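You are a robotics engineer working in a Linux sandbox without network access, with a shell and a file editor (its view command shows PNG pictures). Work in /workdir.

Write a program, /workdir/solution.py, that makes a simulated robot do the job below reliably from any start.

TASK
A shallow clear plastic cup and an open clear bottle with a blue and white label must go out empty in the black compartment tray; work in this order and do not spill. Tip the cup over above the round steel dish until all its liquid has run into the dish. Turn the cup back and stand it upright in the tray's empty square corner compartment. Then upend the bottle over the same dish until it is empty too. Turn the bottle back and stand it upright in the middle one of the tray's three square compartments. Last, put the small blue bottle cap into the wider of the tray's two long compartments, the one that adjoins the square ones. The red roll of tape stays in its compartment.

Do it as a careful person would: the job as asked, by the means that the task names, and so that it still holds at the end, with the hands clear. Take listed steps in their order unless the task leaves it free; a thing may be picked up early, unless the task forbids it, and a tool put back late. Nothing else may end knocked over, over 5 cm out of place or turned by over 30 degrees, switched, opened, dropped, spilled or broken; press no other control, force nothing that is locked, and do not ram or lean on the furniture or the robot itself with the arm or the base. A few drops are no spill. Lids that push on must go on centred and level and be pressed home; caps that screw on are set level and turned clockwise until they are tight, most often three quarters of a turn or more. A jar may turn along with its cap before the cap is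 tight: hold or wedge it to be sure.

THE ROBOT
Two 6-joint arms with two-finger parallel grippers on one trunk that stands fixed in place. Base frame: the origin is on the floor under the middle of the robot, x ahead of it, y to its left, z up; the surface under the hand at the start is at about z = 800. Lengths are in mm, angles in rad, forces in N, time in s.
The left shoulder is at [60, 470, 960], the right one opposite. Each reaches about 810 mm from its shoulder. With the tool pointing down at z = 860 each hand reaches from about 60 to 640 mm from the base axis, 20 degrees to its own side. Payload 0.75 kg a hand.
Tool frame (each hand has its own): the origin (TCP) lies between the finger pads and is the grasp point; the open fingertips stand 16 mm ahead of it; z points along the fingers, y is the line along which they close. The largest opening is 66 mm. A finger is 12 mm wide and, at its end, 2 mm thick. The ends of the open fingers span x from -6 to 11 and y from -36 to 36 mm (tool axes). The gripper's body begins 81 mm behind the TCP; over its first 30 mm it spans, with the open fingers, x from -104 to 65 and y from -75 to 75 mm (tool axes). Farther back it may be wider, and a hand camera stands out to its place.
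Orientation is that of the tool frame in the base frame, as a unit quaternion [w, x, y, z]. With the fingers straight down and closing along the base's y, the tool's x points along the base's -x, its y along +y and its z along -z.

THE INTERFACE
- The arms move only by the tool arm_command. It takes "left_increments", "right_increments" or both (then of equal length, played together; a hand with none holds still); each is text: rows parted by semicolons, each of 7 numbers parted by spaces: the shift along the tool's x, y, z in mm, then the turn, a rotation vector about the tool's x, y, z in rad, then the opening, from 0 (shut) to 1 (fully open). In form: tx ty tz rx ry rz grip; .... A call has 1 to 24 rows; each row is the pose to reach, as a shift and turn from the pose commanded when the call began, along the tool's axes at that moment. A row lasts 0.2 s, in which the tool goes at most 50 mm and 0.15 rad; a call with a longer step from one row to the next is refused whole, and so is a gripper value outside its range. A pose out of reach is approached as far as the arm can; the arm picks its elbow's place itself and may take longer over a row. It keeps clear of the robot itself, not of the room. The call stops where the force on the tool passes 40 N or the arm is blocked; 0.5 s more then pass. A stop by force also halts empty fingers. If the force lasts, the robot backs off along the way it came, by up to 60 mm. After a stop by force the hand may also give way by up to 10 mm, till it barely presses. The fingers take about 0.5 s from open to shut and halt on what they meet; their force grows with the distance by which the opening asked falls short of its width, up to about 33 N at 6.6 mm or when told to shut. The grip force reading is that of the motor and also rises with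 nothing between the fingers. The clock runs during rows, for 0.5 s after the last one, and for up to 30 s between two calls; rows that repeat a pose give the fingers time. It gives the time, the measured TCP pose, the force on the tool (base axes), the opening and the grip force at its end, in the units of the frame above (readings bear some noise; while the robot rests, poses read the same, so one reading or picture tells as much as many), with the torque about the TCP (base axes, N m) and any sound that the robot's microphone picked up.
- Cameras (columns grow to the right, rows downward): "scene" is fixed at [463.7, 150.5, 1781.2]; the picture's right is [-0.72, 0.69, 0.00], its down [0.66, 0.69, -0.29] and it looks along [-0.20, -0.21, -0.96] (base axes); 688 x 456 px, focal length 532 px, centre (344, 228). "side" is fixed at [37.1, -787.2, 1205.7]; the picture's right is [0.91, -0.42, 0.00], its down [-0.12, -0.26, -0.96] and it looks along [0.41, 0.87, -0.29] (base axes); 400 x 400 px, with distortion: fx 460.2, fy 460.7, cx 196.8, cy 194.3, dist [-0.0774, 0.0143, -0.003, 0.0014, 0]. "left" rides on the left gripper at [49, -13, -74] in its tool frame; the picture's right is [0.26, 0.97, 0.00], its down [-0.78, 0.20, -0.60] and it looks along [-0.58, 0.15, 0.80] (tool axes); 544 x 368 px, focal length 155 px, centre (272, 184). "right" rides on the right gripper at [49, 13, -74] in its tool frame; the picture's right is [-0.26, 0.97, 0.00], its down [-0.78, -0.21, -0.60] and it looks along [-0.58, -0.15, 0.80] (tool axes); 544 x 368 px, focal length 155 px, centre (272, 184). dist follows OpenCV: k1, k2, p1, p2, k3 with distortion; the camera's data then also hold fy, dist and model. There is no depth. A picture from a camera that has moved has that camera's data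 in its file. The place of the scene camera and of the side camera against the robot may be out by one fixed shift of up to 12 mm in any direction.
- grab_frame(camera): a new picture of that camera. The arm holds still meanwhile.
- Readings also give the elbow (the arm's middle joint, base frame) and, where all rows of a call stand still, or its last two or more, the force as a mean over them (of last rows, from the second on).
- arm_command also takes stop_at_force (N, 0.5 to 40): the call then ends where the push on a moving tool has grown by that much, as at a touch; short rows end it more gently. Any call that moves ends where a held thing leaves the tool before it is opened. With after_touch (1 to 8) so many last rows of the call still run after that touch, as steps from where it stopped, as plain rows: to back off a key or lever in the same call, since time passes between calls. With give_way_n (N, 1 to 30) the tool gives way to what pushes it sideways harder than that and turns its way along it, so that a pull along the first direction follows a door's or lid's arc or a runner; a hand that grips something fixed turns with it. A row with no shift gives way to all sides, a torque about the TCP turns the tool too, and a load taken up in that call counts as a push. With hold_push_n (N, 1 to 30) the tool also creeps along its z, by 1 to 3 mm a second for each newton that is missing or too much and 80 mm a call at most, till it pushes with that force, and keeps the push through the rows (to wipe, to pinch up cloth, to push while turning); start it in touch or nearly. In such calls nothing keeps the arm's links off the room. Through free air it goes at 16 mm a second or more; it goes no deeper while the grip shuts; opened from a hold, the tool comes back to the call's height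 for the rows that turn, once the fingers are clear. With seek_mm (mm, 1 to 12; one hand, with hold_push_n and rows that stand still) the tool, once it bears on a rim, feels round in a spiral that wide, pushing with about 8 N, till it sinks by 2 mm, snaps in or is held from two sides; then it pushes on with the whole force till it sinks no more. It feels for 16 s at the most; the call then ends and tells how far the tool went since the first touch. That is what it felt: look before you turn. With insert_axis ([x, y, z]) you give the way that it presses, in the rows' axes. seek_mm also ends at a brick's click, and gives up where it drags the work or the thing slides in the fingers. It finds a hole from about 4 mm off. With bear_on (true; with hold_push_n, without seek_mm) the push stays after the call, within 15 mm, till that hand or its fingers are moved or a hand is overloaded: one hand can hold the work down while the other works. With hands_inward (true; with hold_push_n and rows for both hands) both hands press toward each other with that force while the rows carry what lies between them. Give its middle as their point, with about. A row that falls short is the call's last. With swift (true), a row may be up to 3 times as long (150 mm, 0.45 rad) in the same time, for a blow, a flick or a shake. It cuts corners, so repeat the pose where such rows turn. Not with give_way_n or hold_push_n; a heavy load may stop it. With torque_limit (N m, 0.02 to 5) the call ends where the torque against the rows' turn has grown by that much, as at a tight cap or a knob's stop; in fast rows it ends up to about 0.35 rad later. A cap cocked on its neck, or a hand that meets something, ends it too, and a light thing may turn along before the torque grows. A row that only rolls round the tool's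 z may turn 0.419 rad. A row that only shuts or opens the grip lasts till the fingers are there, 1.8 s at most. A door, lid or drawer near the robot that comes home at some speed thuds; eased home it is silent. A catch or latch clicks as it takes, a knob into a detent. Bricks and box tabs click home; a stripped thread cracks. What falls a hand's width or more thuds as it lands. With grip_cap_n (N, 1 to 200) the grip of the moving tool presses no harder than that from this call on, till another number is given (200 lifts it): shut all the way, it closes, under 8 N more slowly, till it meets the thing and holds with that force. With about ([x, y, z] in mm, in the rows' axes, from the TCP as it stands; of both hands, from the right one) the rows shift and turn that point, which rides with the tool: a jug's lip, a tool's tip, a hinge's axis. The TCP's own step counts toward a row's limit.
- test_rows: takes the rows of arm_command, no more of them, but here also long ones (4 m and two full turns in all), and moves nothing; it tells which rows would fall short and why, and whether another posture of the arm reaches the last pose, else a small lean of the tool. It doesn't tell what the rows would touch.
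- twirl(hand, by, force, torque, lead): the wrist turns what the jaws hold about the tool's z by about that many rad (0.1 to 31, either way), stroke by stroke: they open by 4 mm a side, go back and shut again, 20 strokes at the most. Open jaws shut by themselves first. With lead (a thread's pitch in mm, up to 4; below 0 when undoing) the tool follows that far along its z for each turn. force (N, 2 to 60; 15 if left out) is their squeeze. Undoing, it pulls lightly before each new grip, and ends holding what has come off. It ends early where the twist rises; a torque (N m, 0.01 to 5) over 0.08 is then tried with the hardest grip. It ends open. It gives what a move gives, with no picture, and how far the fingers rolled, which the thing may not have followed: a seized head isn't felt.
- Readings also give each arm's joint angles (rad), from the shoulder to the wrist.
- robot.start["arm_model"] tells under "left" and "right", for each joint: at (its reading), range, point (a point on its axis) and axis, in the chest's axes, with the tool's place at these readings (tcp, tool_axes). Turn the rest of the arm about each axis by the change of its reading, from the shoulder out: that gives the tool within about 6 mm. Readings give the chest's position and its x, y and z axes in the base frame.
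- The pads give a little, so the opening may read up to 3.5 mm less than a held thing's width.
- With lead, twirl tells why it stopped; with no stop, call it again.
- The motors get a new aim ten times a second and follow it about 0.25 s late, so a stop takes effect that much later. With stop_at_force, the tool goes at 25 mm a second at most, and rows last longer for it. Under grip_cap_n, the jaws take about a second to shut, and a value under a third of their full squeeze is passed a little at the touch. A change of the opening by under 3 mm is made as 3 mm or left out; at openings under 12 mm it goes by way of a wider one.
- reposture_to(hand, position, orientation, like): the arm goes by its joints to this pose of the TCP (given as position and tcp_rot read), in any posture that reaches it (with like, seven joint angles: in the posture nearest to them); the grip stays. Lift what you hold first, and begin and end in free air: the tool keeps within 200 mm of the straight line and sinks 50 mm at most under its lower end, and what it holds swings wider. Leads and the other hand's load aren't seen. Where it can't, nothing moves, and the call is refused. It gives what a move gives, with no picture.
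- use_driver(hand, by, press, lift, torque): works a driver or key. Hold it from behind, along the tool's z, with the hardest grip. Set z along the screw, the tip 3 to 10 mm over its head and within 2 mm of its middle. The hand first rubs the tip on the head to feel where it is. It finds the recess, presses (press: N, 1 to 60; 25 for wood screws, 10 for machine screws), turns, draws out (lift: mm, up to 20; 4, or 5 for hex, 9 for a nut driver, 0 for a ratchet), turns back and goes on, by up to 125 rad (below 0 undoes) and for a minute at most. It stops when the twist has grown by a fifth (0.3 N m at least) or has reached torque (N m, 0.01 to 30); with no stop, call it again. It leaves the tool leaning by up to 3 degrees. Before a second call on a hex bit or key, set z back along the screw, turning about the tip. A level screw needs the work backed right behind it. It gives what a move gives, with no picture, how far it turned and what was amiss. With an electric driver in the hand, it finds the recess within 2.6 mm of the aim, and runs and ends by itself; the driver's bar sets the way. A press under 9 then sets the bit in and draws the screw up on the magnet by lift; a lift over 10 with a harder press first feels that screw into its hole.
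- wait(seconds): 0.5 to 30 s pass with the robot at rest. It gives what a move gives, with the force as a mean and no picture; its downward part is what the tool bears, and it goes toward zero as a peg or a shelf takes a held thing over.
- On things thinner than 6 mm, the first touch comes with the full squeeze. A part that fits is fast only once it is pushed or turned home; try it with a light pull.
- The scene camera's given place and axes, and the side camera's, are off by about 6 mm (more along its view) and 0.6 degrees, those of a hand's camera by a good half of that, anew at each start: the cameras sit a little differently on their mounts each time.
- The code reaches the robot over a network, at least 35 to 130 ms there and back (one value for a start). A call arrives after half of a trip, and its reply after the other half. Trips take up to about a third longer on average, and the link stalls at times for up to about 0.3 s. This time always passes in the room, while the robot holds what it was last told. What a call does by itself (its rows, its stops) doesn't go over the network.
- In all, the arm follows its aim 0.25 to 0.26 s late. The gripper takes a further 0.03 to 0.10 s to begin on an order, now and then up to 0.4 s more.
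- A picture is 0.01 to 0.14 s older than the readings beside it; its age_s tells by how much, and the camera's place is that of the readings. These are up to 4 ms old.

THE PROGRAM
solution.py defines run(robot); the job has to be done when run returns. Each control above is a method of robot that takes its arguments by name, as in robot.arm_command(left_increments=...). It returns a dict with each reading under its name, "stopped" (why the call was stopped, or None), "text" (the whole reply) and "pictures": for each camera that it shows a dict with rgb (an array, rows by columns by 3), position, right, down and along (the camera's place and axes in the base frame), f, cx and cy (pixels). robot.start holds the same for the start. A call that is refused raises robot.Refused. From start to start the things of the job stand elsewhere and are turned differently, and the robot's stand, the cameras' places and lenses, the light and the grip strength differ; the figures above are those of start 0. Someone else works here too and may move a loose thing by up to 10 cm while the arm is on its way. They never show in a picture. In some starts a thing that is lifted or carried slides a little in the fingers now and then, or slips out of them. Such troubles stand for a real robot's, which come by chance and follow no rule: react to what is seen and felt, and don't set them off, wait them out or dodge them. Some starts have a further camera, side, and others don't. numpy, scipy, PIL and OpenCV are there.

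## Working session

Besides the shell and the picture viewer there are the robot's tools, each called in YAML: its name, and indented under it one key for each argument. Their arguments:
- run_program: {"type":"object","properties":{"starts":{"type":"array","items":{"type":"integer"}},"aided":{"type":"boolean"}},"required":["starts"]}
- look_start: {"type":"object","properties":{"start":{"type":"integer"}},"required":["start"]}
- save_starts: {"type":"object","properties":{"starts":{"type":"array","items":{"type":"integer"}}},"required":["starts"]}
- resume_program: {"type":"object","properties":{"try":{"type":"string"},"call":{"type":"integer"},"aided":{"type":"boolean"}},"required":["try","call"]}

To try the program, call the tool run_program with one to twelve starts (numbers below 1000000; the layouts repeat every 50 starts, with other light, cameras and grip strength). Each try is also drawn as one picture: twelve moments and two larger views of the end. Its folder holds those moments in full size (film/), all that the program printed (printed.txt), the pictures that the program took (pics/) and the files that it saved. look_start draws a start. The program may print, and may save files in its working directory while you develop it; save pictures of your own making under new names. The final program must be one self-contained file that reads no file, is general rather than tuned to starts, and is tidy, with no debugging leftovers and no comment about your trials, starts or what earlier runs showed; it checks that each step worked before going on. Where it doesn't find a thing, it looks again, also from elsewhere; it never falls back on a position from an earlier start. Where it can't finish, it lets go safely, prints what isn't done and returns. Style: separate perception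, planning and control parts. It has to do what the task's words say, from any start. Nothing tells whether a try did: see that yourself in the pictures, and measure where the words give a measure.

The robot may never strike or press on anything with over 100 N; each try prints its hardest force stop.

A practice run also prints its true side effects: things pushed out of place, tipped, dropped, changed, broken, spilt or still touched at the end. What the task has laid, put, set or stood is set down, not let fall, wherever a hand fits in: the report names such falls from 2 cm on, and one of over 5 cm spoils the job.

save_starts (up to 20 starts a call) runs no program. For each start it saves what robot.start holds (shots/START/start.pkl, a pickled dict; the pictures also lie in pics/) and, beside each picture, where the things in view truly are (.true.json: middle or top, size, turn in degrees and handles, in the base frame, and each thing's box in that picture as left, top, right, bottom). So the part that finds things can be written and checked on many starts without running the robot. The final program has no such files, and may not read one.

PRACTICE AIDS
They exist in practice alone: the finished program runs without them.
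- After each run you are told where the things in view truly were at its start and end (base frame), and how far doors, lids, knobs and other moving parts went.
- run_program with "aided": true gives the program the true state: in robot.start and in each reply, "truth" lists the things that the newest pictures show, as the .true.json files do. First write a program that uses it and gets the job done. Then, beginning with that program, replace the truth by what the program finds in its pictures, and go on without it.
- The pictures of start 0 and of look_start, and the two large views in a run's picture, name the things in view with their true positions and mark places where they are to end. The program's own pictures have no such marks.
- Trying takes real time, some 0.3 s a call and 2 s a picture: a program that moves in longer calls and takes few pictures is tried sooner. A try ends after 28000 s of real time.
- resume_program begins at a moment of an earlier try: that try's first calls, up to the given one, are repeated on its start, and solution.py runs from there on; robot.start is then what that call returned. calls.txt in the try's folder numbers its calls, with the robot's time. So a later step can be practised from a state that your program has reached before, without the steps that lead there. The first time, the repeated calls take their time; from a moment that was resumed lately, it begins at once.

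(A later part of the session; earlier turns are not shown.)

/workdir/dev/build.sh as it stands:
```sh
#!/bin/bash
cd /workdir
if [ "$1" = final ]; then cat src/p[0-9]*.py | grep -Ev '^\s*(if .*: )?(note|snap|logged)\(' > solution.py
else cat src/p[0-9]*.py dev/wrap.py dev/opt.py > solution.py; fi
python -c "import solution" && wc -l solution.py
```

```bash
cd /workdir/dev; cp opt.py opt_inject.py; : > opt.py; ./build.sh final; cd /workdir; awk 'length>120{print FILENAME": "FNR}' solution.py; grep -nE 'note\(|logged\(|snap\(|development|DEV|truth|open\(|START' solution.py; python -m pyflakes solution.py 2>&1 | head; sed -n 1,420p solution.py
```

```text
1854 solution.py
496:        self.note(start)
507:    def note(self, readings):
1424:        self.estimate.note(reply)
python3.13: No module named pyflakes
"""Empty a cup and a bottle into the steel dish, stand both in the parts tray, and add the cap.

Parts: geometry and kinematics, perception, planning, control, the job.
Lengths are in mm, angles in rad. Poses are 4 x 4 matrices; most functions also take stacks of them.
"""
import contextlib
import copy
import itertools
from collections import namedtuple

import cv2
import numpy as np
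from scipy.spatial.transform import Rotation

# ======================================================================================
# Geometry and kinematics
# ======================================================================================

X, Y, Z = np.eye(3)


class Trouble(Exception):
    """A step didn't work, or can't be planned."""


def unit(v):
    return v / np.maximum(np.linalg.norm(v, axis=-1, keepdims=True), 1e-9)


def turn(vector):
    """Rotation matrices of rotation vectors."""
    v = np.asarray(vector, float)
    angle = np.linalg.norm(v, axis=-1)[..., None, None]
    x, y, z = np.moveaxis(unit(v), -1, 0)
    cross = np.stack([0 * x, -z, y, z, 0 * x, -x, -y, x, 0 * x], -1).reshape(v.shape[:-1] + (3, 3))
    return np.eye(3) + np.sin(angle) * cross + (1 - np.cos(angle)) * cross @ cross


def about(axis, angle):
    return turn(np.asarray(angle, float)[..., None] * axis)


def turn_vector(rotation):
    return Rotation.from_matrix(rotation).as_rotvec()


def pose(position=(0, 0, 0), rotation=np.eye(3)):
    position = np.asarray(position, float)
    result = np.zeros(np.broadcast_shapes(position.shape[:-1], rotation.shape[:-2]) + (4, 4))
    result[..., :3, :3], result[..., :3, 3], result[..., 3, 3] = rotation, position, 1
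    return result


def inverse(frame):
    rotation = np.swapaxes(frame[..., :3, :3], -1, -2)
    return pose(-(rotation @ frame[..., :3, 3:])[..., 0], rotation)


def nudge(six):
    """The pose of a shift and a rotation vector."""
    return pose(six[..., :3], turn(six[..., 3:]))


def apply(frame, points):
    """Points (n x 3) of a frame in its parent's axes."""
    return points @ np.swapaxes(frame[..., :3, :3], -1, -2) + frame[..., None, :3, 3]


def shifted(frame, shift):
    return pose(frame[..., :3, 3] + shift, frame[..., :3, :3])


def blend(a, b, shares):
    """Poses on the straight way from a to b."""
    shares = np.asarray(shares, float)[:, None]
    swing = turn_vector(b[:3, :3] @ a[:3, :3].T)
    return pose(a[:3, 3] + shares * (b[:3, 3] - a[:3, 3]), turn(shares * swing) @ a[:3, :3])


def apart(a, b):
    """Distance and angle between poses."""
    trace = np.sum(a[..., :3, :3] * b[..., :3, :3], axis=(-1, -2))
    return (np.linalg.norm(a[..., :3, 3] - b[..., :3, 3], axis=-1),
            np.arccos(np.clip((trace - 1) / 2, -1, 1)))


def flat(angle):
    """Level unit vectors at these headings."""
    angle = np.asarray(angle, float)
    return np.stack([np.cos(angle), np.sin(angle), 0 * angle], -1)


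def tilt(frame):
    return np.arccos(np.clip(frame[..., 2, 2], -1, 1))


HANDS = ("left", "right")
SHOULDER = {"left": np.array([60.0, 470, 960]), "right": np.array([60.0, -470, 960])}
MIRROR = {"left": -1, "right": 1}
UPPER_ARM, FOREARM, WRIST_TO_TCP = np.array([60.0, 0, 300]), 300.0, 199.7
LEVEL_TOOL = np.array([[0.0, 0, 1], [0, 1, 0], [-1, 0, 0]])
FULL_GAP = 66.0
BENCH_Z = 800.0
# The elbow stays bent: on a stretched arm the joints' friction reads as a force that stops the move.
JOINT_LOW = np.array([-0.9, -1.6, 0.8, -2.9, -1.72, -2.92])
JOINT_HIGH = np.array([1.9, 1.15, 2.85, 2.9, 2.08, 2.92])


def other_hand(hand):
    return HANDS[1 - HANDS.index(hand)]


def tool_axes(heading, pitch, roll=0.0):
    """Tool orientation: fingers along the heading, dipped by pitch; with no roll the camera is underneath."""
    return about(Z, heading) @ about(Y, pitch) @ about(X, roll) @ LEVEL_TOOL


def heading_to(hand, point):
    way = np.asarray(point)[..., :2] - SHOULDER[hand][:2]
    return np.arctan2(way[..., 1], way[..., 0])


def arm_frames(hand, joints):
    """Frames of the upper arm, the forearm and the tool."""
    q, side = np.moveaxis(np.asarray(joints, float), -1, 0), MIRROR[hand]
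    upper = about(Z, side * q[0]) @ about(Y, q[1])
    fore = upper @ about(Y, q[2] - np.pi / 2)
    wrist = fore @ about(X, side * q[3]) @ about(Y, q[4]) @ about(X, side * q[5])
    elbow = SHOULDER[hand] + upper @ UPPER_ARM
    tcp = elbow + FOREARM * fore[..., 0] + WRIST_TO_TCP * wrist[..., 0]
    return pose(SHOULDER[hand], upper), pose(elbow, fore), pose(tcp, wrist @ LEVEL_TOOL)


def forward(hand, joints):
    return arm_frames(hand, joints)[2]


def solve(hand, tool, near=np.zeros(6)):
    """Joint angles of tool poses, with the wrist posture nearest to `near`; NaN out of reach."""
    side, upper, offset = MIRROR[hand], np.linalg.norm(UPPER_ARM), np.arctan2(UPPER_ARM[0], UPPER_ARM[2])
    way = tool[..., :3, 3] - WRIST_TO_TCP * tool[..., :3, 2] - SHOULDER[hand]
    heading, out = np.arctan2(way[..., 1], way[..., 0]), np.hypot(way[..., 0], way[..., 1])
    cosine = (out ** 2 + way[..., 2] ** 2 - upper ** 2 - FOREARM ** 2) / (2 * upper * FOREARM)
    bend = np.arccos(np.where(np.abs(cosine) <= 1, cosine, np.nan))
    lean = np.arctan2(out, way[..., 2]) - np.arctan2(FOREARM * np.sin(bend), upper + FOREARM * np.cos(bend))
    fore = about(Z, heading) @ about(Y, lean + bend - np.pi / 2)
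    m = np.swapaxes(fore, -1, -2) @ tool[..., :3, :3] @ LEVEL_TOOL.T
    postures = [np.stack([side * heading, lean - offset, bend + offset,
                          side * np.arctan2(flip * m[..., 1, 0], -flip * m[..., 2, 0]),
                          flip * np.arccos(np.clip(m[..., 0, 0], -1, 1)),
                          side * np.arctan2(flip * m[..., 0, 1], flip * m[..., 0, 2])], -1) for flip in (1, -1)]
    first, second = (np.abs(q - near)[..., 3] + np.abs(q - near)[..., 4] for q in postures)
    return np.where((first <= second)[..., None], *postures)


def reach(hand, tool, joints):
    """Joint angles for a tool pose near that of `joints`. Where the wrist is straight, the heading gives way."""
    weights, seed = np.array([1, 1, 1, 150, 150, 40]), joints
    for _ in range(6):
        frames = forward(hand, joints + np.r_[np.zeros((1, 6)), 1e-4 * np.eye(6)])
        misses = weights * np.c_[tool[:3, 3] - frames[:, :3, 3],
                                 turn_vector(tool[:3, :3] @ np.swapaxes(frames[:, :3, :3], 1, 2))]
        slopes = (misses[0] - misses[1:]) / 1e-4
        joints = joints + np.linalg.solve(slopes @ slopes.T + 25 * np.eye(6), slopes @ misses[0] + 25 * (seed - joints))
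    return joints


def straight_path(hand, joints, tool):
    """Joint angles along the straight way of the tool to a pose."""
    begin, path = forward(hand, joints), [joints]
    distance, angle = apart(begin, tool)
    for step in blend(begin, tool, np.linspace(0, 1, 2 + int(distance / 15 + angle / 0.15))[1:]):
        path.append(reach(hand, step, path[-1]))


def in_range(joints, slack=0.0):
    return np.all((joints >= JOINT_LOW - slack) & (joints <= JOINT_HIGH + slack), axis=-1)


def joint_loads(hand, joints):
    """Torques (N m) that the arm's own weight puts on its joints."""
    def heights(q):
        upper, fore, tool = arm_frames(hand, q)
        return (0.8 * apply(upper, 0.7 * UPPER_ARM[None]) + 0.73 * apply(fore, 0.6 * FOREARM * X[None])
                + 0.72 * apply(tool, np.array([[-15.0, 0, -110]])))[..., 0, 2]
    return -9.81e-3 * (heights(joints + 1e-4 * np.eye(6)) - heights(joints)) / 1e-4


def balls_along(start, end, radius, count):
    return np.c_[np.linspace(start, end, count), np.broadcast_to(radius, count)]


# The robot's shape as balls (x, y, z, radius) in the frames of its links.
UPPER_ARM_BALLS = np.r_[balls_along((0, 0, 0), (0, 0, 290), 42, 7), [[60, 0, 300, 50]]]
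FOREARM_BALLS = balls_along((40, 0, 0), (300, 0, 0), 38, 8)
GRIPPER_BALLS = np.concatenate([
    balls_along((0, 0, -190), (0, 0, -125), 42, 3),
    *(balls_along((x, -58, -93), (x, 58, -93), 19, 6) for x in (-18, 10)),
    balls_along((-45, 0, -110), (-60, 0, -115), 20, 2),
    *(balls_along((x, -9, z), (x, 9, z), 19, 2) for x, z in ((-76, -108), (-94, -121))),
    [[53, 13, -79, 15], [53, -13, -79, 15], [36, 0, -88, 15]]])
FINGER_BALLS = np.array([[4, 1, 12, 5], [2, 4, 2, 7], [0, 8, -10, 10], [-1, 12, -25, 14],
                         [-2, 17, -43, 19], [-4, 18, -63, 21]], float)


def finger_points(gap):
    """Points along the edges of the fingers' ends."""
    tip = np.array([[x, y, 17.0] for x in (-3, 9.5) for y in (0, 3)])
    root = np.array([[x, y, -25.0] for x in (-17, 18) for y in (0, 29)])
    points = np.linspace(tip, root, 22).reshape(-1, 3) + gap / 2 * Y
    return np.r_[points, points * [1, -1, 1]]


def moved_balls(frame, balls):
    centres = apply(frame, balls[:, :3])
    return np.concatenate([centres, np.broadcast_to(balls[:, 3:], centres.shape[:-1] + (1,))], -1)


def finger_balls(gap):
    return np.concatenate([(FINGER_BALLS + [0, gap / 2, 0, 0]) * [1, side, 1, 1] for side in (1, -1)])


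def arm_balls(hand, joints):
    """Balls of the arm and the gripper's body, without the fingers."""
    links = zip(arm_frames(hand, joints), (UPPER_ARM_BALLS, FOREARM_BALLS, GRIPPER_BALLS))
    return np.concatenate([moved_balls(frame, balls) for frame, balls in links], -2)


# ======================================================================================
# Perception: the things' shapes and the edges that they show
# ======================================================================================

# Each thing's frame lies in the middle of its foot, z up. Profiles are (radius, height) pairs.
CUP = np.array([[30.5, 0], [36.5, 26], [40.2, 31.8]])
CUP_POOL = np.array([31.4, 9.5])
BOTTLE = np.array([[27.3, 3], [27.3, 97], [11.3, 129], [10.5, 148]])
BOTTLE_RING = np.array([12.4, 131])
BOTTLE_BAND = np.array([77.6, 89])
BOTTLE_POOL = np.array([26.8, 14])
DISH = np.array([[37.5, 0], [44.8, 33.3]])
DISH_FLOOR = np.array([33.8, 6])
CAP = np.array([[13.8, 0.5], [13.2, 14.5]])
TAPE = np.array([[31.6, 0], [31.6, 19.5]])
TAPE_HOLE = np.array([20.0])
# The tray's y runs along its long side, its x from the square compartments to the long ones.
TRAY = np.array([84.6, 119.8, 16.6])          # half width, half length, corner radius
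TRAY_WALL = np.array([[0.0, 32], [11, 0]])    # (inset, height)
TRAY_FLOOR, TRAY_TOP, SQUARES_X, SQUARE_PITCH = 4.0, 32.6, -38.0, 74.0
# The compartments' openings (least and most x and y): three square ones, the wide and the narrow long one.
OPENINGS = np.array([[[-80, -115], [-1, -38]], [[-80, -35.5], [-1, 35.5]], [[-80, 38], [-1, 115]],
                     [[1, -115], [41, 115]], [[43.5, -115], [80, 115]]])
# Corners of a finger's outline in the tool frame, y from its pad: outer edge, tip, tip, inner edge.
FINGER = np.array([[17.2, 20.2, -25], [8.65, 0.65, 17.9], [-1.0, 0.2, 16.4], [-22.5, 6.0, -45]])
# Corners of its root, y from its outer edge.
FINGER_ROOT = np.array([[21, 14, -30], [21, 20, -50], [-20, 20, -72], [-25, -20, -72]])

LIGHT, BLUE, RED = range(3)
# A cue says how an edge looks: in which channel its inside differs from its outside, and by about how much.
# A ridge is a thin line. An edge with a ground counts only where its outside's brightness lies in that range.
Cue = namedtuple("Cue", "channel contrast ridge ground", defaults=(False, None))
DARK, STEEL, CLEAR, SHEEN, BRIGHT = (Cue(LIGHT, contrast) for contrast in (-0.3, -0.12, -0.06, 0.12, 0.45))
CAP_BLUE, BAND_BLUE, RING_BLUE = Cue(BLUE, 0.2), Cue(BLUE, 0.07), Cue(BLUE, 0.1, ridge=True)
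TAPE_RED, CUP_TINT, LIQUID = Cue(RED, 0.2), Cue(BLUE, -0.025), Cue(RED, -0.035)
DARK_ON_LIT = DARK._replace(ground=(0.62, 9))
CAP_FOOT, CAP_BRIM = DARK._replace(ground=(0.4, 9)), Cue(BLUE, 0.12, ground=(0, 0.33))
# How the same edges look against other backgrounds than the bench.
ELSEWHERE = {CUP_TINT: SHEEN, CLEAR: SHEEN, STEEL: BRIGHT, CAP_BLUE: DARK, DARK: CAP_BLUE, CAP_FOOT: CAP_BLUE,
             RING_BLUE: DARK._replace(ridge=True)}

# Points of an edge, with the way along it and the way out of the thing.
Edge = namedtuple("Edge", "points along outward cue")


def part(edge, keep):
    return Edge(edge.points[keep], edge.along[keep], edge.outward[keep], edge.cue)


def ring(radius, height, cue, count=24):
    outward = flat((np.arange(count) + 0.5) * 2 * np.pi / count)
    return Edge(radius * outward + height * Z, np.cross(Z, outward), outward, cue)


def silhouette(levels, eye):
    """Of the level outlines of a convex thing, the parts that lie outermost as seen from the eye."""
    ways = np.array([level.points for level in levels]) - eye
    out, down = np.sum(ways * levels[0].outward, -1), -ways[..., 2]
    outermost = np.arctan2(out, np.where(down[:, :1].sum() > 0, down, -down)).argmax(0)
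    return [part(level, outermost == k) for k, level in enumerate(levels)]


def flanks(low, high, eye, cue, count):
    """The two side lines of a cone's silhouette."""
    slope, distance = (high[0] - low[0]) / (high[1] - low[1]), np.hypot(eye[0], eye[1])
    cosine = (low[0] + slope * (eye[2] - low[1])) / max(distance, 1e-6)
    edges = []
    for side in (1, -1) if abs(cosine) < 0.9 else ():
        outward = flat(np.arctan2(eye[1], eye[0]) + side * np.arccos(cosine))
        ends = [r * outward + z * Z for r, z in (low, high)]
        points = np.linspace(*ends, count + 2)[1:-1]
        edges.append(Edge(points, 0 * points + unit(ends[1] - ends[0]), 0 * points + outward, cue))
    return edges


def tray_edges(eye):
    half_x, half_y, radius = TRAY
    corners = np.array([[1, 1, 0], [-1, 1, 0], [-1, -1, 0], [1, -1, 0]]) * [half_x - radius, half_y - radius, 0]
    centres, headings = [], []
    for k, count in enumerate((11, 16, 11, 16)):
        centres += [corners[k]] * 2 + list(np.linspace(corners[k], corners[(k + 1) % 4], count))
        headings += [k + 1 / 3, k + 2 / 3] + [k + 1] * count
    outward = flat(np.array(headings) * np.pi / 2)
    cue = DARK if np.linalg.norm(eye) > 600 else DARK_ON_LIT
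    return silhouette([Edge(np.array(centres) + (radius - inset) * outward + z * Z, np.cross(Z, outward),
                            outward, cue) for inset, z in TRAY_WALL], eye)


def crossing(points, eye, height):
    """Where the lines of sight to these points pass this height."""
    shares = (height - points[:, 2:]) / np.maximum(eye[2] - points[:, 2:], 1e-3)
    return (points + shares * (eye - points))[:, :2]


def compartment(points, margin=0.0):
    """Which compartment lies under each point (tray frame); -1 for a wall, -2 beside the tray."""
    places = points[..., None, :2]
    within = np.all((places > OPENINGS[:, 0] + margin) & (places < OPENINGS[:, 1] - margin), -1)
    return np.where(within.any(-1), within.argmax(-1), np.where(np.all(np.abs(points[..., :2]) < TRAY[:2], -1), -1, -2))


def behind_walls(points, eye):
    """Which points (tray frame) the tray's walls hide."""
    return (points[:, 2] < TRAY_TOP - 1) & (compartment(points) != compartment(crossing(points, eye, TRAY_TOP)))


def behind_round(profile, points, eye):
    """Which points a round thing hides (all in its frame)."""
    rays, lengths = unit(points - eye), np.linalg.norm(points - eye, axis=1, keepdims=True)
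    depths = (rays @ (profile[[0, -1], 1].mean() * Z - eye))[:, None] + np.linspace(-60, 60, 49)
    x, y, z = np.moveaxis(eye + rays[:, None] * depths[..., None], -1, 0)
    inside = np.hypot(x, y) < np.interp(z, profile[:, 1], profile[:, 0], left=0, right=0)
    return np.any(inside & (depths > 0) & (depths < lengths), 1)


def tape_edges(eye):
    hole = ring(TAPE_HOLE[0], TAPE[1, 1], TAPE_RED, 12)
    edges = [silhouette([ring(*level, TAPE_RED, 16) for level in TAPE], eye)[1], hole._replace(outward=-hole.outward)]
    return [part(edge, np.abs(crossing(edge.points, eye, 30)).max(1) < 35) for edge in edges]


def dish_edges(eye):
    rim, floor = ring(*DISH[1], STEEL, 32), ring(*DISH_FLOOR, SHEEN, 24)
    rim = silhouette([ring(*DISH[0], STEEL, 32), rim], eye)[1]
    floor = part(floor, np.linalg.norm(crossing(floor.points, eye, DISH[1, 1]), axis=1) < DISH[1, 0] - 4)
    return [rim, floor, *flanks(*DISH, eye, STEEL, 4)]


def cap_edges(eye):
    foot, top = silhouette([ring(*CAP[0], CAP_FOOT, 24), ring(*CAP[1], CAP_BLUE, 24)], eye)
    brim = Edge(foot.outward * CAP[1, 0] + CAP[1, 1] * Z, foot.along, foot.outward, CAP_BRIM)
    return [foot, top, brim] if eye[2] > CAP[1, 1] + 20 else [foot, top]


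def cup_edges(eye):
    foot, rim = (ring(*level, CUP_TINT, 48) for level in CUP[::2])
    outline = silhouette([foot, rim], eye)
    return [outline[0], rim if eye[2] > CUP[2, 1] + 25 else outline[1], *flanks(CUP[0], CUP[1], eye, CUP_TINT, 4)]


def pool_edges(radius):
    return lambda eye: [ring(radius[0], 0, LIQUID, 24)] if eye[2] > 0.3 * np.hypot(eye[0], eye[1]) else []


def bottle_edges(eye):
    low, high = (ring(BOTTLE[0, 0], z, BAND_BLUE, 12) for z in BOTTLE_BAND)
    shoulder = silhouette([ring(*level, CLEAR, 16) for level in BOTTLE[:3]], eye)[1]
    edges = [ring(*BOTTLE_RING, RING_BLUE, 32), *flanks(BOTTLE[0], BOTTLE[1], eye, CLEAR, 14)]
    if eye[2] > BOTTLE[-1, 1]:
        edges.append(shoulder)
    if abs(eye[2] - BOTTLE_BAND[0]) < 2 * np.hypot(eye[0], eye[1]):
        edges += [low._replace(outward=0 * low.points - Z), high._replace(outward=0 * low.points + Z)]
    return edges


def finger_corners(gap):
    return [(FINGER + gap / 2 * Y) * [1, side, 1] for side in (1, -1)]


def finger_edges(gap):
    edges = []
    for side, corners in zip((1, -1), finger_corners(gap)):
        for k, shares, outward in ((0, np.linspace(0.45, 0.95, 7), X), (1, np.array([0.35, 0.65]), -side * Y),
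                                   (2, np.linspace(0.06, 0.85, 9), -side * Y)):
            points = corners[k] + shares[:, None] * (corners[k + 1] - corners[k])
            edges.append(Edge(points, 0 * points + unit(corners[k + 1] - corners[k]), 0 * points + outward, DARK))
    return edges


EDGES = {"tray": tray_edges, "tape": tape_edges, "dish": dish_edges, "cap": cap_edges, "cup": cup_edges,
         "bottle": bottle_edges, "cup pool": pool_edges(CUP_POOL), "bottle pool": pool_edges(BOTTLE_POOL)}
POOLS = {"cup": CUP_POOL, "bottle": BOTTLE_POOL}
PART_OF = {"tape": "tray", "cup pool": "cup", "bottle pool": "bottle"}

# The profiles of the things that hide or blur what lies behind them. The black tray shows well through the cup.
SCREENS = {"dish": np.array([[39, 0], [46.5, 33], [46, 37]]), "bottle": BOTTLE[:3] + [1, 0], "cup": CUP + [1, 0]}
SHOWS_THROUGH = {("tray", "cup"), ("tape", "cup")}
# Colours that a thing has to show: (radius, height) of a ring on or round it, channel, least and most value.
TONES = {"cap": [((10, 15), BLUE, 0.15, 1.5), ((7, 15), RED, -1, -0.08),
                 ((20, 10), BLUE, -0.3, 0.1), ((27, 10), BLUE, -0.3, 0.1)],
         "dish": [((38, 26), LIGHT, 0.25, 1.0), ((38, 26), RED, -0.08, 0.08), ((38, 26), BLUE, -0.08, 0.1),
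                  ((15, 26), LIGHT, 0.3, 2.5)]}

# ======================================================================================
# Perception: pictures, and the estimate of where everything truly is
# ======================================================================================

def camera_pose(data):
    left, _, right = np.linalg.svd(np.c_[data["right"], data["down"], data["along"]])
    return pose(data["position"], left @ right)
```

```bash
cd /workdir; sed -n 420,860p solution.py
```

```text
class Picture:
    """A picture, split into brightness, blueness and redness relative to the bench's white."""

    def __init__(self, camera, data):
        self.camera, self.focal = camera, data["f"]
        self.centre = np.array([data["cx"], data["cy"]]) - 0.5
        rgb = data["rgb"].astype(np.float32)
        grey = rgb.mean(2)
        pale = (grey >= np.percentile(grey, 70)) & (np.ptp(rgb, axis=2) < 0.3 * grey + 10)
        r, g, b = np.moveaxis(rgb / np.maximum(np.median(rgb[pale], 0) if pale.any() else 200, 60), 2, 0)
        self.channels = np.float32([(r + g + b) / 3, b - (r + g) / 2, r - (g + b) / 2])
        self.size = np.array(grey.shape[::-1])
        self.blurred = {}

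    def pixels(self, points):
        """Pixels of points in the camera's frame."""
        return points[..., :2] / np.maximum(points[..., 2:], 1.0) * self.focal + self.centre

    def holds(self, pixels, margin=4):
        return np.all((pixels > margin) & (pixels < self.size - 1 - margin), -1)

    def sample(self, channel, pixels, blur):
        if (channel, blur) not in self.blurred:
            self.blurred[channel, blur] = cv2.GaussianBlur(self.channels[channel], (0, 0), blur)
        places = np.clip(pixels, -10, 5000).astype(np.float32).reshape(-1, 2)
        padded = np.r_[places, np.zeros((-len(places) % 1024, 2), np.float32)].reshape(-1, 1024, 2)
        values = cv2.remap(self.blurred[channel, blur], padded, None, cv2.INTER_LINEAR,
                           borderMode=cv2.BORDER_REPLICATE)
        return values.ravel()[:len(places)].reshape(pixels.shape[:-1])

    def strength(self, cue, pixels, normals, scale, blur=0.7):
        """How well edges show at these pixels; about 1 where they do. `scale` is in pixels a mm."""
        reach = np.maximum(1.8 + blur, 3.0 * scale)[..., None] if cue.ridge else 0.5 + blur
        inner, outer = (self.sample(cue.channel, pixels + side * reach * normals, blur) for side in (-1, 1))
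        if cue.ridge:
            middle = self.sample(cue.channel, pixels, blur)
            return np.minimum((middle - inner) / cue.contrast, (middle - outer) / cue.contrast)
        return self.may_show(cue, pixels, normals, blur) * (inner - outer) / cue.contrast

    def may_show(self, cue, pixels, normals, blur=0.7):
        if cue.ground:
            ground = self.sample(LIGHT, pixels + (1.5 + 3 * blur) * normals, blur)
            return (ground > cue.ground[0]) & (ground < cue.ground[1])
        return np.ones(pixels.shape[:-1], bool)

    def any_strength(self, cue, *where):
        """The same against whatever background."""
        return np.max([self.strength(look, *where) for look in {cue, ELSEWHERE.get(cue, cue)}], 0)

    def trace(self, edge, frame):
        """Pixels, outward normals and scales of an edge whose thing has this pose in the camera's frame."""
        points = apply(frame, edge.points)
        pixels = self.pixels(points)
        along = unit(self.pixels(apply(frame, edge.points + 0.2 * edge.along)) - pixels)
        normals = along[..., ::-1] * [1, -1]
        outward = np.sum((self.pixels(apply(frame, edge.points + 0.2 * edge.outward)) - pixels) * normals, -1)
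        scales = self.focal / np.maximum(points[..., 2], 1.0)
        return pixels, normals * np.sign(outward)[..., None], scales


class Estimate:
    """A Kalman estimate of small corrections, six to a frame, in a tree of frames.

    The frames are the hands (whose corrections are joint offsets), the bench, the cameras and the things.
    """

    OFFSET_SPREAD = np.radians([0.8, 0.5, 0.5, 2.0, 1.5, 3.5])
    BENCH_SPREAD = np.array([8, 8, 1.5, 0, 0, 0])
    PLAY_SPREAD = np.array([1.5, 1.5, 1.5, 3, 3, 3]) * 1e-3

    def __init__(self, start):
        self.slots, self.parents, self.bases = {}, {}, {}
        self.mean, self.covariance = np.zeros(0), np.zeros((0, 0))
        self.joints, self.gaps, self.last_joints = {}, {}, {}
        self.note(start)
        self.attach("bench", None, pose(BENCH_Z * Z), self.BENCH_SPREAD)
        above = shifted(camera_pose(start["pictures"]["scene"]), -BENCH_Z * Z)
        self.attach("scene camera", "bench", above, [6, 6, 9] + [0.007] * 3)
        for hand in HANDS:
            self.reset(hand, self.OFFSET_SPREAD)
            self.reset(hand + " play", self.PLAY_SPREAD)
            self.last_joints[hand] = self.joints[hand]
            mount = inverse(forward(hand, self.joints[hand])) @ camera_pose(start["pictures"][hand])
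            self.attach(hand + " camera", hand, mount, [3, 3, 3] + [0.005] * 3)

    def note(self, readings):
        for hand in HANDS:
            self.joints[hand] = np.delete(np.array(readings[hand + "_joint angles"], float), 2)
            self.gaps[hand] = max(readings[hand + "_finger_gap"], 0.0)

    def reset(self, name, spread):
        if name not in self.slots:
            self.slots[name] = len(self.mean) + np.arange(6)
            self.mean, self.covariance = np.pad(self.mean, (0, 6)), np.pad(self.covariance, (0, 6))
        slot = self.slots[name]
        self.mean[slot], self.covariance[slot], self.covariance[:, slot] = 0, 0, 0
        self.loosen(name, spread)

    def loosen(self, name, spread):
        self.covariance[self.slots[name], self.slots[name]] += np.square(spread) + 1e-12

    def doubt(self, hand):
        """The hand may be elsewhere than thought, against the bench and all that the camera above shows."""
        self.loosen(hand, 0.7 * self.OFFSET_SPREAD)
        self.loosen("bench", 0.7 * self.BENCH_SPREAD * [1, 1, 0, 0, 0, 0])

    def attach(self, name, parent, base, spread):
        """From now on the frame rides on this parent, at about this pose in the parent's frame."""
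        self.parents[name], self.bases[name] = parent, base
        self.reset(name, spread)

    def stands(self, name):
        return self.parents.get(name) in ("bench", "tray")

    def is_held(self, name):
        return self.parents.get(name) == "grip"

    def held_by(self, hand):
        held = [name for name, parent in self.parents.items() if parent == "grip"]
        return held[0] if held and self.parents["grip"] == hand else None

    def forget(self, name):
        self.parents.pop(name, None)
        self.bases.pop(name, None)

    def adopt(self, match):
        self.mean, self.covariance = match.mean, match.covariance

    def age_play(self):
        """The share of the hands' errors that isn't constant fades as the arms move."""
        for hand in HANDS:
            keep = 0.97 * np.exp(-np.abs(self.joints[hand] - self.last_joints[hand]).sum())
            slot = self.slots[hand + " play"]
            self.mean[slot] *= keep
            self.covariance[slot] *= keep
            self.covariance[:, slot] *= keep
            self.loosen(hand + " play", self.PLAY_SPREAD * np.sqrt(1 - keep ** 2))
            self.last_joints[hand] = self.joints[hand]

    def offsets(self, hand, means=None):
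        means = self.mean if means is None else means
        return means[..., self.slots[hand]] + means[..., self.slots[hand + " play"]]

    def true_joints(self, hand):
        return self.joints[hand] + self.offsets(hand)

    def frame(self, name, means=None):
        """The pose of a frame in the base frame; one for each of the given means."""
        means = self.mean if means is None else means
        if name is None:
            return np.eye(4)
        if name in HANDS:
            return forward(name, self.joints[name] + self.offsets(name, means))
        return self.frame(self.parents[name], means) @ self.bases[name] @ nudge(means[..., self.slots[name]])

    def relative(self, name, other):
        """The pose of one frame in another."""
        return inverse(self.frame(other)) @ self.frame(name)

    def snapshot(self):
        return copy.deepcopy(vars(self))

    def restore(self, snapshot):
        vars(self).update(snapshot)


Track = namedtuple("Track", "name edge")
Match = namedtuple("Match", "mean covariance score shares counts")


class Matcher:
    """Fits the edges that the estimate expects in a picture to those that it shows."""

    def __init__(self, estimate, picture, names):
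        self.estimate, self.picture, self.camera = estimate, picture, picture.camera + " camera"
        self.hidden = self.finger_mask()
        self.tracks = [Track(name, edge) for name in names for edge in self.visible_edges(name)]

    def finger_mask(self):
        mask = np.zeros(self.picture.size[::-1], np.uint8)
        hand = self.picture.camera
        if hand in HANDS:
            view = self.estimate.relative(hand, self.camera)
            for side, corners in zip((1, -1), finger_corners(self.estimate.gaps[hand])):
                root = corners[0] * Y + FINGER_ROOT * [1, side, 1]
                outline = self.picture.pixels(apply(view, np.r_[corners, root]))
                cv2.fillConvexPoly(mask, cv2.convexHull(np.int32(np.clip(outline, -3000, 3000))), 1)
        return cv2.dilate(mask, np.ones((9, 9), np.uint8)) > 0

    def behind_arms(self, points):
        """Which of these points (base frame) the arms hide."""
        estimate, eye = self.estimate, self.estimate.frame(self.camera)[:3, 3]
        balls = np.concatenate([np.r_[arm_balls(hand, estimate.true_joints(hand)),
                                      moved_balls(estimate.frame(hand), finger_balls(estimate.gaps[hand]))]
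                                for hand in HANDS if hand != self.picture.camera])
        centres, lengths = balls[:, :3] - eye, np.linalg.norm(points - eye, axis=1, keepdims=True)
        depths = unit(points - eye) @ centres.T
        through = np.sum(centres ** 2, 1) - depths ** 2 < (balls[:, 3] + 2) ** 2
        return np.any(through & (depths > 0) & (depths < lengths), 1)

    def behind_things(self, name, points):
        """Which of these points (base frame) of one thing the others hide."""
        estimate, hidden = self.estimate, np.zeros(len(points), bool)
        for other in {"tray", *SCREENS} & set(estimate.bases) - {name, PART_OF.get(name)}:
            local, eye = apply(inverse(estimate.frame(other)), points), estimate.relative(self.camera, other)[:3, 3]
            if other == "tray":
                hidden |= behind_walls(local, eye)
            elif (name, other) not in SHOWS_THROUGH:
                hidden |= behind_round(SCREENS[other], local, eye)
        return hidden

    def unhidden(self, name, points):
        """Which of these points (base frame) the camera can see."""
        local = apply(inverse(self.estimate.frame(self.camera)), points)
        pixels = self.picture.pixels(local)
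        seen = self.picture.holds(pixels) & (local[..., 2] > 15)
        if name == self.picture.camera:
            return seen
        column, row = np.clip(pixels, 0, self.picture.size - 1).astype(int).T
        return seen & ~(self.hidden[row, column] | self.behind_arms(points) | self.behind_things(name, points))

    def visible_edges(self, name):
        frame = self.estimate.frame(name)
        eye = self.estimate.relative(self.camera, name)[:3, 3]
        if name not in HANDS and np.linalg.norm(eye) > 900 and self.picture.camera in HANDS:
            return []
        edges = finger_edges(self.estimate.gaps[name]) if name in HANDS else EDGES[name](eye)
        if not edges:
            return []
        seen = self.unhidden(name, apply(frame, np.concatenate([edge.points for edge in edges])))
        keeps = np.split(seen, np.cumsum([len(edge.points) for edge in edges])[:-1])
        return [part(edge, keep) for edge, keep in zip(edges, keeps) if keep.any()]

    def views(self, means):
        """Each tracked thing's pose in the camera's frame."""
        camera = inverse(self.estimate.frame(self.camera, means))
        return {name: camera @ self.estimate.frame(name, means) for name in {track.name for track in self.tracks}}

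    def scores(self, means, blur):
        """How much of the expected edges shows under each of these means."""
        views, total = self.views(means), 0
        for name, edge in self.tracks:
            pixels, normals, scales = self.picture.trace(edge, views[name])
            total = total + np.clip(self.picture.any_strength(edge.cue, pixels, normals, scales, blur), 0, 1).sum(-1)
        return total

    def search(self, edge, pixels, normals, scales, windows):
        """For each point, how far along its normal the edge shows best, and whether it does show."""
        limit = np.ceil(windows.max()) + 1
        steps = np.arange(-limit, limit + 0.25, 0.5)
        places = (pixels[:, None, None] + normals[:, None, None] * steps[:, None, None]
                  + (normals[:, ::-1] * [1, -1])[:, None, None] * np.array([-1.2, 0, 1.2])[:, None])
        strength = self.picture.any_strength(edge.cue, places, normals[:, None, None], scales[:, None, None]).mean(-1)
        before, here, after = strength[:, :-2], strength[:, 1:-1], strength[:, 2:]
        near = steps[1:-1] / windows[:, None]
        merit = np.where((here >= before) & (here > after) & (here > 0.35) & (np.abs(near) <= 1),
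                         np.tanh(here / 1.5) * np.exp(-0.5 * near ** 2), 0)
        rows, best = np.arange(len(pixels)), merit.argmax(1)
        before, here, after = before[rows, best], here[rows, best], after[rows, best]
        fine = 0.25 * (before - after) / np.minimum(before - 2 * here + after, -1e-6)
        return steps[1:-1][best] + np.clip(fine, -0.5, 0.5), merit[rows, best] > 0

    def refine(self, mean, windows):
        """An iterated, robust Kalman update that begins at this mean and narrows its search."""
        prior, root = self.estimate.mean, np.linalg.cholesky(self.estimate.covariance)
        names = np.concatenate([[name] * len(edge.points) for name, edge in self.tracks])
        state = np.linalg.solve(root, mean - prior)
        for window in windows:
            views = self.views(prior + root @ state + np.r_[np.zeros((1, len(prior))), 1e-3 * root.T])
            slopes, misses, found, noise, due = [], [], [], [], []
            for name, edge in self.tracks:
                pixels, normals, scales = self.picture.trace(edge, views[name][0])
                moved = self.picture.pixels(apply(views[name][1:], edge.points)) - pixels
                slopes.append(np.sum(moved * normals, -1).T / 1e-3)
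                noise.append(np.hypot(0.5, 0.4 * scales))
                miss, shows = self.search(edge, pixels, normals, scales, np.maximum(window, 3 * noise[-1]))
                misses.append(miss)
                found.append(shows)
                due.append(self.picture.may_show(edge.cue, pixels, normals))
            slopes, misses, found, noise, due = map(np.concatenate, (slopes, misses, found, noise, due))
            aims, width = misses + slopes @ state, np.maximum(noise, window / 4)
            for _ in range(4):
                weights = found / (width ** 2 + (aims - slopes @ state) ** 2)
                information = np.eye(len(state)) + slopes.T @ (slopes * weights[:, None])
                state = np.linalg.solve(information, slopes.T @ (weights * aims))
        fits = found & (np.abs(aims - slopes @ state) < 1.6 * noise)
        covariance = root @ np.linalg.solve(information, root.T)
        outcomes = {name: fits[(names == name) & (due | fits)] for name in set(names[due | fits])}
        score = fits.sum() - 40 * np.log1p(state @ state / 30)
        return Match(prior + root @ state, (covariance + covariance.T) / 2, score,
                     {name: hits.mean() for name, hits in outcomes.items()},
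                     {name: len(hits) for name, hits in outcomes.items()})

    def guesses(self, draws, root):
        """Means worth refining: the best of the draws, each improved by narrower draws around it."""
        guesses = self.estimate.mean + 1.2 * draws @ root.T
        best = guesses[np.argsort(-self.scores(guesses, 3.0))[:6]]
        near = best[:, None] + 0.3 * draws[:200] @ root.T
        scores = self.scores(near.reshape(-1, len(root)), 2.0).reshape(len(best), -1)
        return list(near[np.arange(len(best)), scores.argmax(1)])

    def match(self):
        """The best fit, from the estimate itself and, if that is in doubt by some pixels, from guesses around it."""
        if not self.tracks:
            return Match(self.estimate.mean, self.estimate.covariance, 0, {}, {})
        root = np.linalg.cholesky(self.estimate.covariance)
        draws = np.random.default_rng(0).normal(size=(1500, len(root)))
        views = self.views(self.estimate.mean + draws[:50] @ root.T)
        doubt = max(self.picture.pixels(apply(views[name], edge.points)).std(0).mean() for name, edge in self.tracks)
        starts = [self.estimate.mean] + (self.guesses(draws, root) if doubt > 2 else [])
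        windows = (10, 7, 5, 3, 2, 2) if doubt > 2 else (4, 3, 2, 2)
        return max((self.refine(start, windows) for start in starts), key=lambda match: match.score)


# ======================================================================================
# Perception: finding things anywhere on the bench
# ======================================================================================

WORK_AREA = np.array([[170.0, -450], [690, 560]])
Sighting = namedtuple("Sighting", "frame quality")


def template(name, eye, full=False):
    """The edges of a thing that stands on the bench, with those of its liquid."""
    edges = EDGES[name](eye)
    if full:
        level = POOLS[name][1] * Z
        edges = edges + [edge._replace(points=edge.points + level) for edge in EDGES[name + " pool"](eye - level)]
    return [edge for edge in edges if len(edge.points)]


def template_scores(picture, edges, views, blur):
    """Mean strength of the edges at each of these poses in the camera's frame."""
    total, count = 0, 0
    for edge in edges:
        pixels, normals, scales = picture.trace(edge, views)
        strengths = picture.strength(edge.cue, pixels, normals, scales, blur) * picture.holds(pixels)
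        total = total + np.clip(strengths, -0.5, 1).sum(-1)
        count = count + picture.may_show(edge.cue, pixels, normals, blur).sum(-1)
    return total / np.maximum(count, 20)


def tone_scores(picture, name, views):
    """The share of the thing's telling colours that shows at each of these poses."""
    shares = np.ones(len(views))
    for level, channel, low, high in TONES.get(name, ()):
        values = picture.sample(channel, picture.pixels(apply(views, ring(*level, None).points)), 0.7)
        shares *= np.minimum(1.1 * np.mean((values > low) & (values < high), -1), 1) ** 2
    return shares


def square_grid(half, step):
    line = np.arange(-half + step / 2, half, step)
    return np.stack(np.meshgrid(line, line, [0]), -1).reshape(-1, 3)


def sightings(estimate, picture, name, full=False, height=0.0, count=4):
    """The places on the bench that look most like a round thing, the best first."""
    camera = estimate.relative(picture.camera + " camera", "bench")
    view, found = inverse(camera), []

    def best_near(centre, half, step, blur):
        places = centre + square_grid(half, step)
        views = view @ pose(places)
        scores = template_scores(picture, template(name, camera[:3, 3] - centre, full), views, blur)
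        scores *= tone_scores(picture, name, views)
        return Sighting(pose(places[scores.argmax()]), scores.max())

    for x, y in itertools.product(*(np.arange(low + 24, high + 24, 48) for low, high in WORK_AREA.T)):
        centre = apply(view, np.array([[x, y, height]]))[0]
        if centre[2] > 30 and picture.holds(picture.pixels(centre), -30):
            found.append(best_near(np.array([x, y, height]), 24, 4, 1.2))
    found.sort(key=lambda sighting: -sighting.quality)
    found = [best_near(sighting.frame[:3, 3], 4, 0.8, 0.7) for sighting in found[:count]]
    return sorted(found, key=lambda sighting: -sighting.quality)


def tray_sighting(estimate, picture):
    """The tray, found by swinging it round the roll of tape, and the end of it that holds the tape."""
    camera = estimate.relative(picture.camera + " camera", "bench")
    best, best_end = Sighting(None, -1), 0
    for tape, end in itertools.product(sightings(estimate, picture, "tape", height=TRAY_FLOOR, count=2), (-1, 1)):
        for heading in np.arange(0, 2 * np.pi, 0.2):
            swings = pose(tape.frame[:3, 3] - TRAY_FLOOR * Z, about(Z, heading + np.linspace(0, 0.18, 10)))
            frames = swings @ pose([-SQUARES_X, -end * SQUARE_PITCH, 0])
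            edges = template("tray", (inverse(frames[5]) @ camera)[:3, 3])
            scores = (template_scores(picture, edges, inverse(camera) @ frames, 1.5) + tape.quality) / 2
            if scores.max() > best.quality:
                best, best_end = Sighting(frames[scores.argmax()], scores.max()), end
    return best, best_end


def bare_spots(estimate, picture, radius=45):
    """Places (base frame) round which the picture shows nothing but the bench's pale top."""
    spots = np.array([[x, y, 0] for x, y in itertools.product(*(np.arange(*span, 20) for span in WORK_AREA.T))])
    disc = np.array([point for point in square_grid(radius, 4) if np.linalg.norm(point) < radius])
    pixels = picture.pixels(apply(estimate.relative("bench", picture.camera + " camera"), spots[:, None] + disc))
    light = picture.sample(LIGHT, pixels, 1.0)
    bare = picture.holds(pixels).all(1) & (light.min(1) > np.maximum(0.55, 0.7 * light.max(1)))
    return apply(estimate.frame("bench"), spots[bare])


# ======================================================================================
# Perception: looking
# ======================================================================================

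THINGS = ("tray", "cup", "bottle", "cap", "dish")
# A thing is found at this quality; it is seen where at least this share of so many edge points fits.
Proof = namedtuple("Proof", "quality share count")
PROOFS = {"tray": Proof(0.6, 0.6, 12), "cup": Proof(0.55, 0.55, 15), "bottle": Proof(0.53, 0.38, 20),
          "cap": Proof(0.6, 0.55, 6), "dish": Proof(0.58, 0.5, 12)}
# A liquid's level seems to differ from view to view, so it is fitted anew in each picture.
POOL_SPREAD = np.array([0, 0, 2.5, 0, 0, 0])

# A fit, the things that it proves, those that don't show as they should, and of these the ones that are plainly gone.
Fit = namedtuple("Fit", "match seen amiss gone")


class Eyes:
    """Takes pictures and keeps the estimate up to date with them."""

    def __init__(self, robot):
        self.robot, self.estimate = robot, Estimate(robot.start)
        self.tape_end = 0               # which end of the tray holds the tape
        self.full = set(POOLS)          # the things that hold liquid
        self.lost = set(THINGS)         # those to be searched for
        self.calibrated = set()         # the hands whose cameras have been set right

    def picture(self, camera):
        """A new picture. A hand's camera is first set right by the open fingers that it shows."""
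        estimate = self.estimate
        picture = Picture(camera, self.robot.grab_frame(camera=camera)["pictures"][camera])
        estimate.age_play()
        for name in THINGS:
            if estimate.stands(name) or name == estimate.held_by(camera):
                self.allow_move(name, 1)
            if name + " pool" in estimate.bases:
                estimate.reset(name + " pool", POOL_SPREAD)
        if camera in HANDS and camera not in self.calibrated and self.fingers_free(camera):
```

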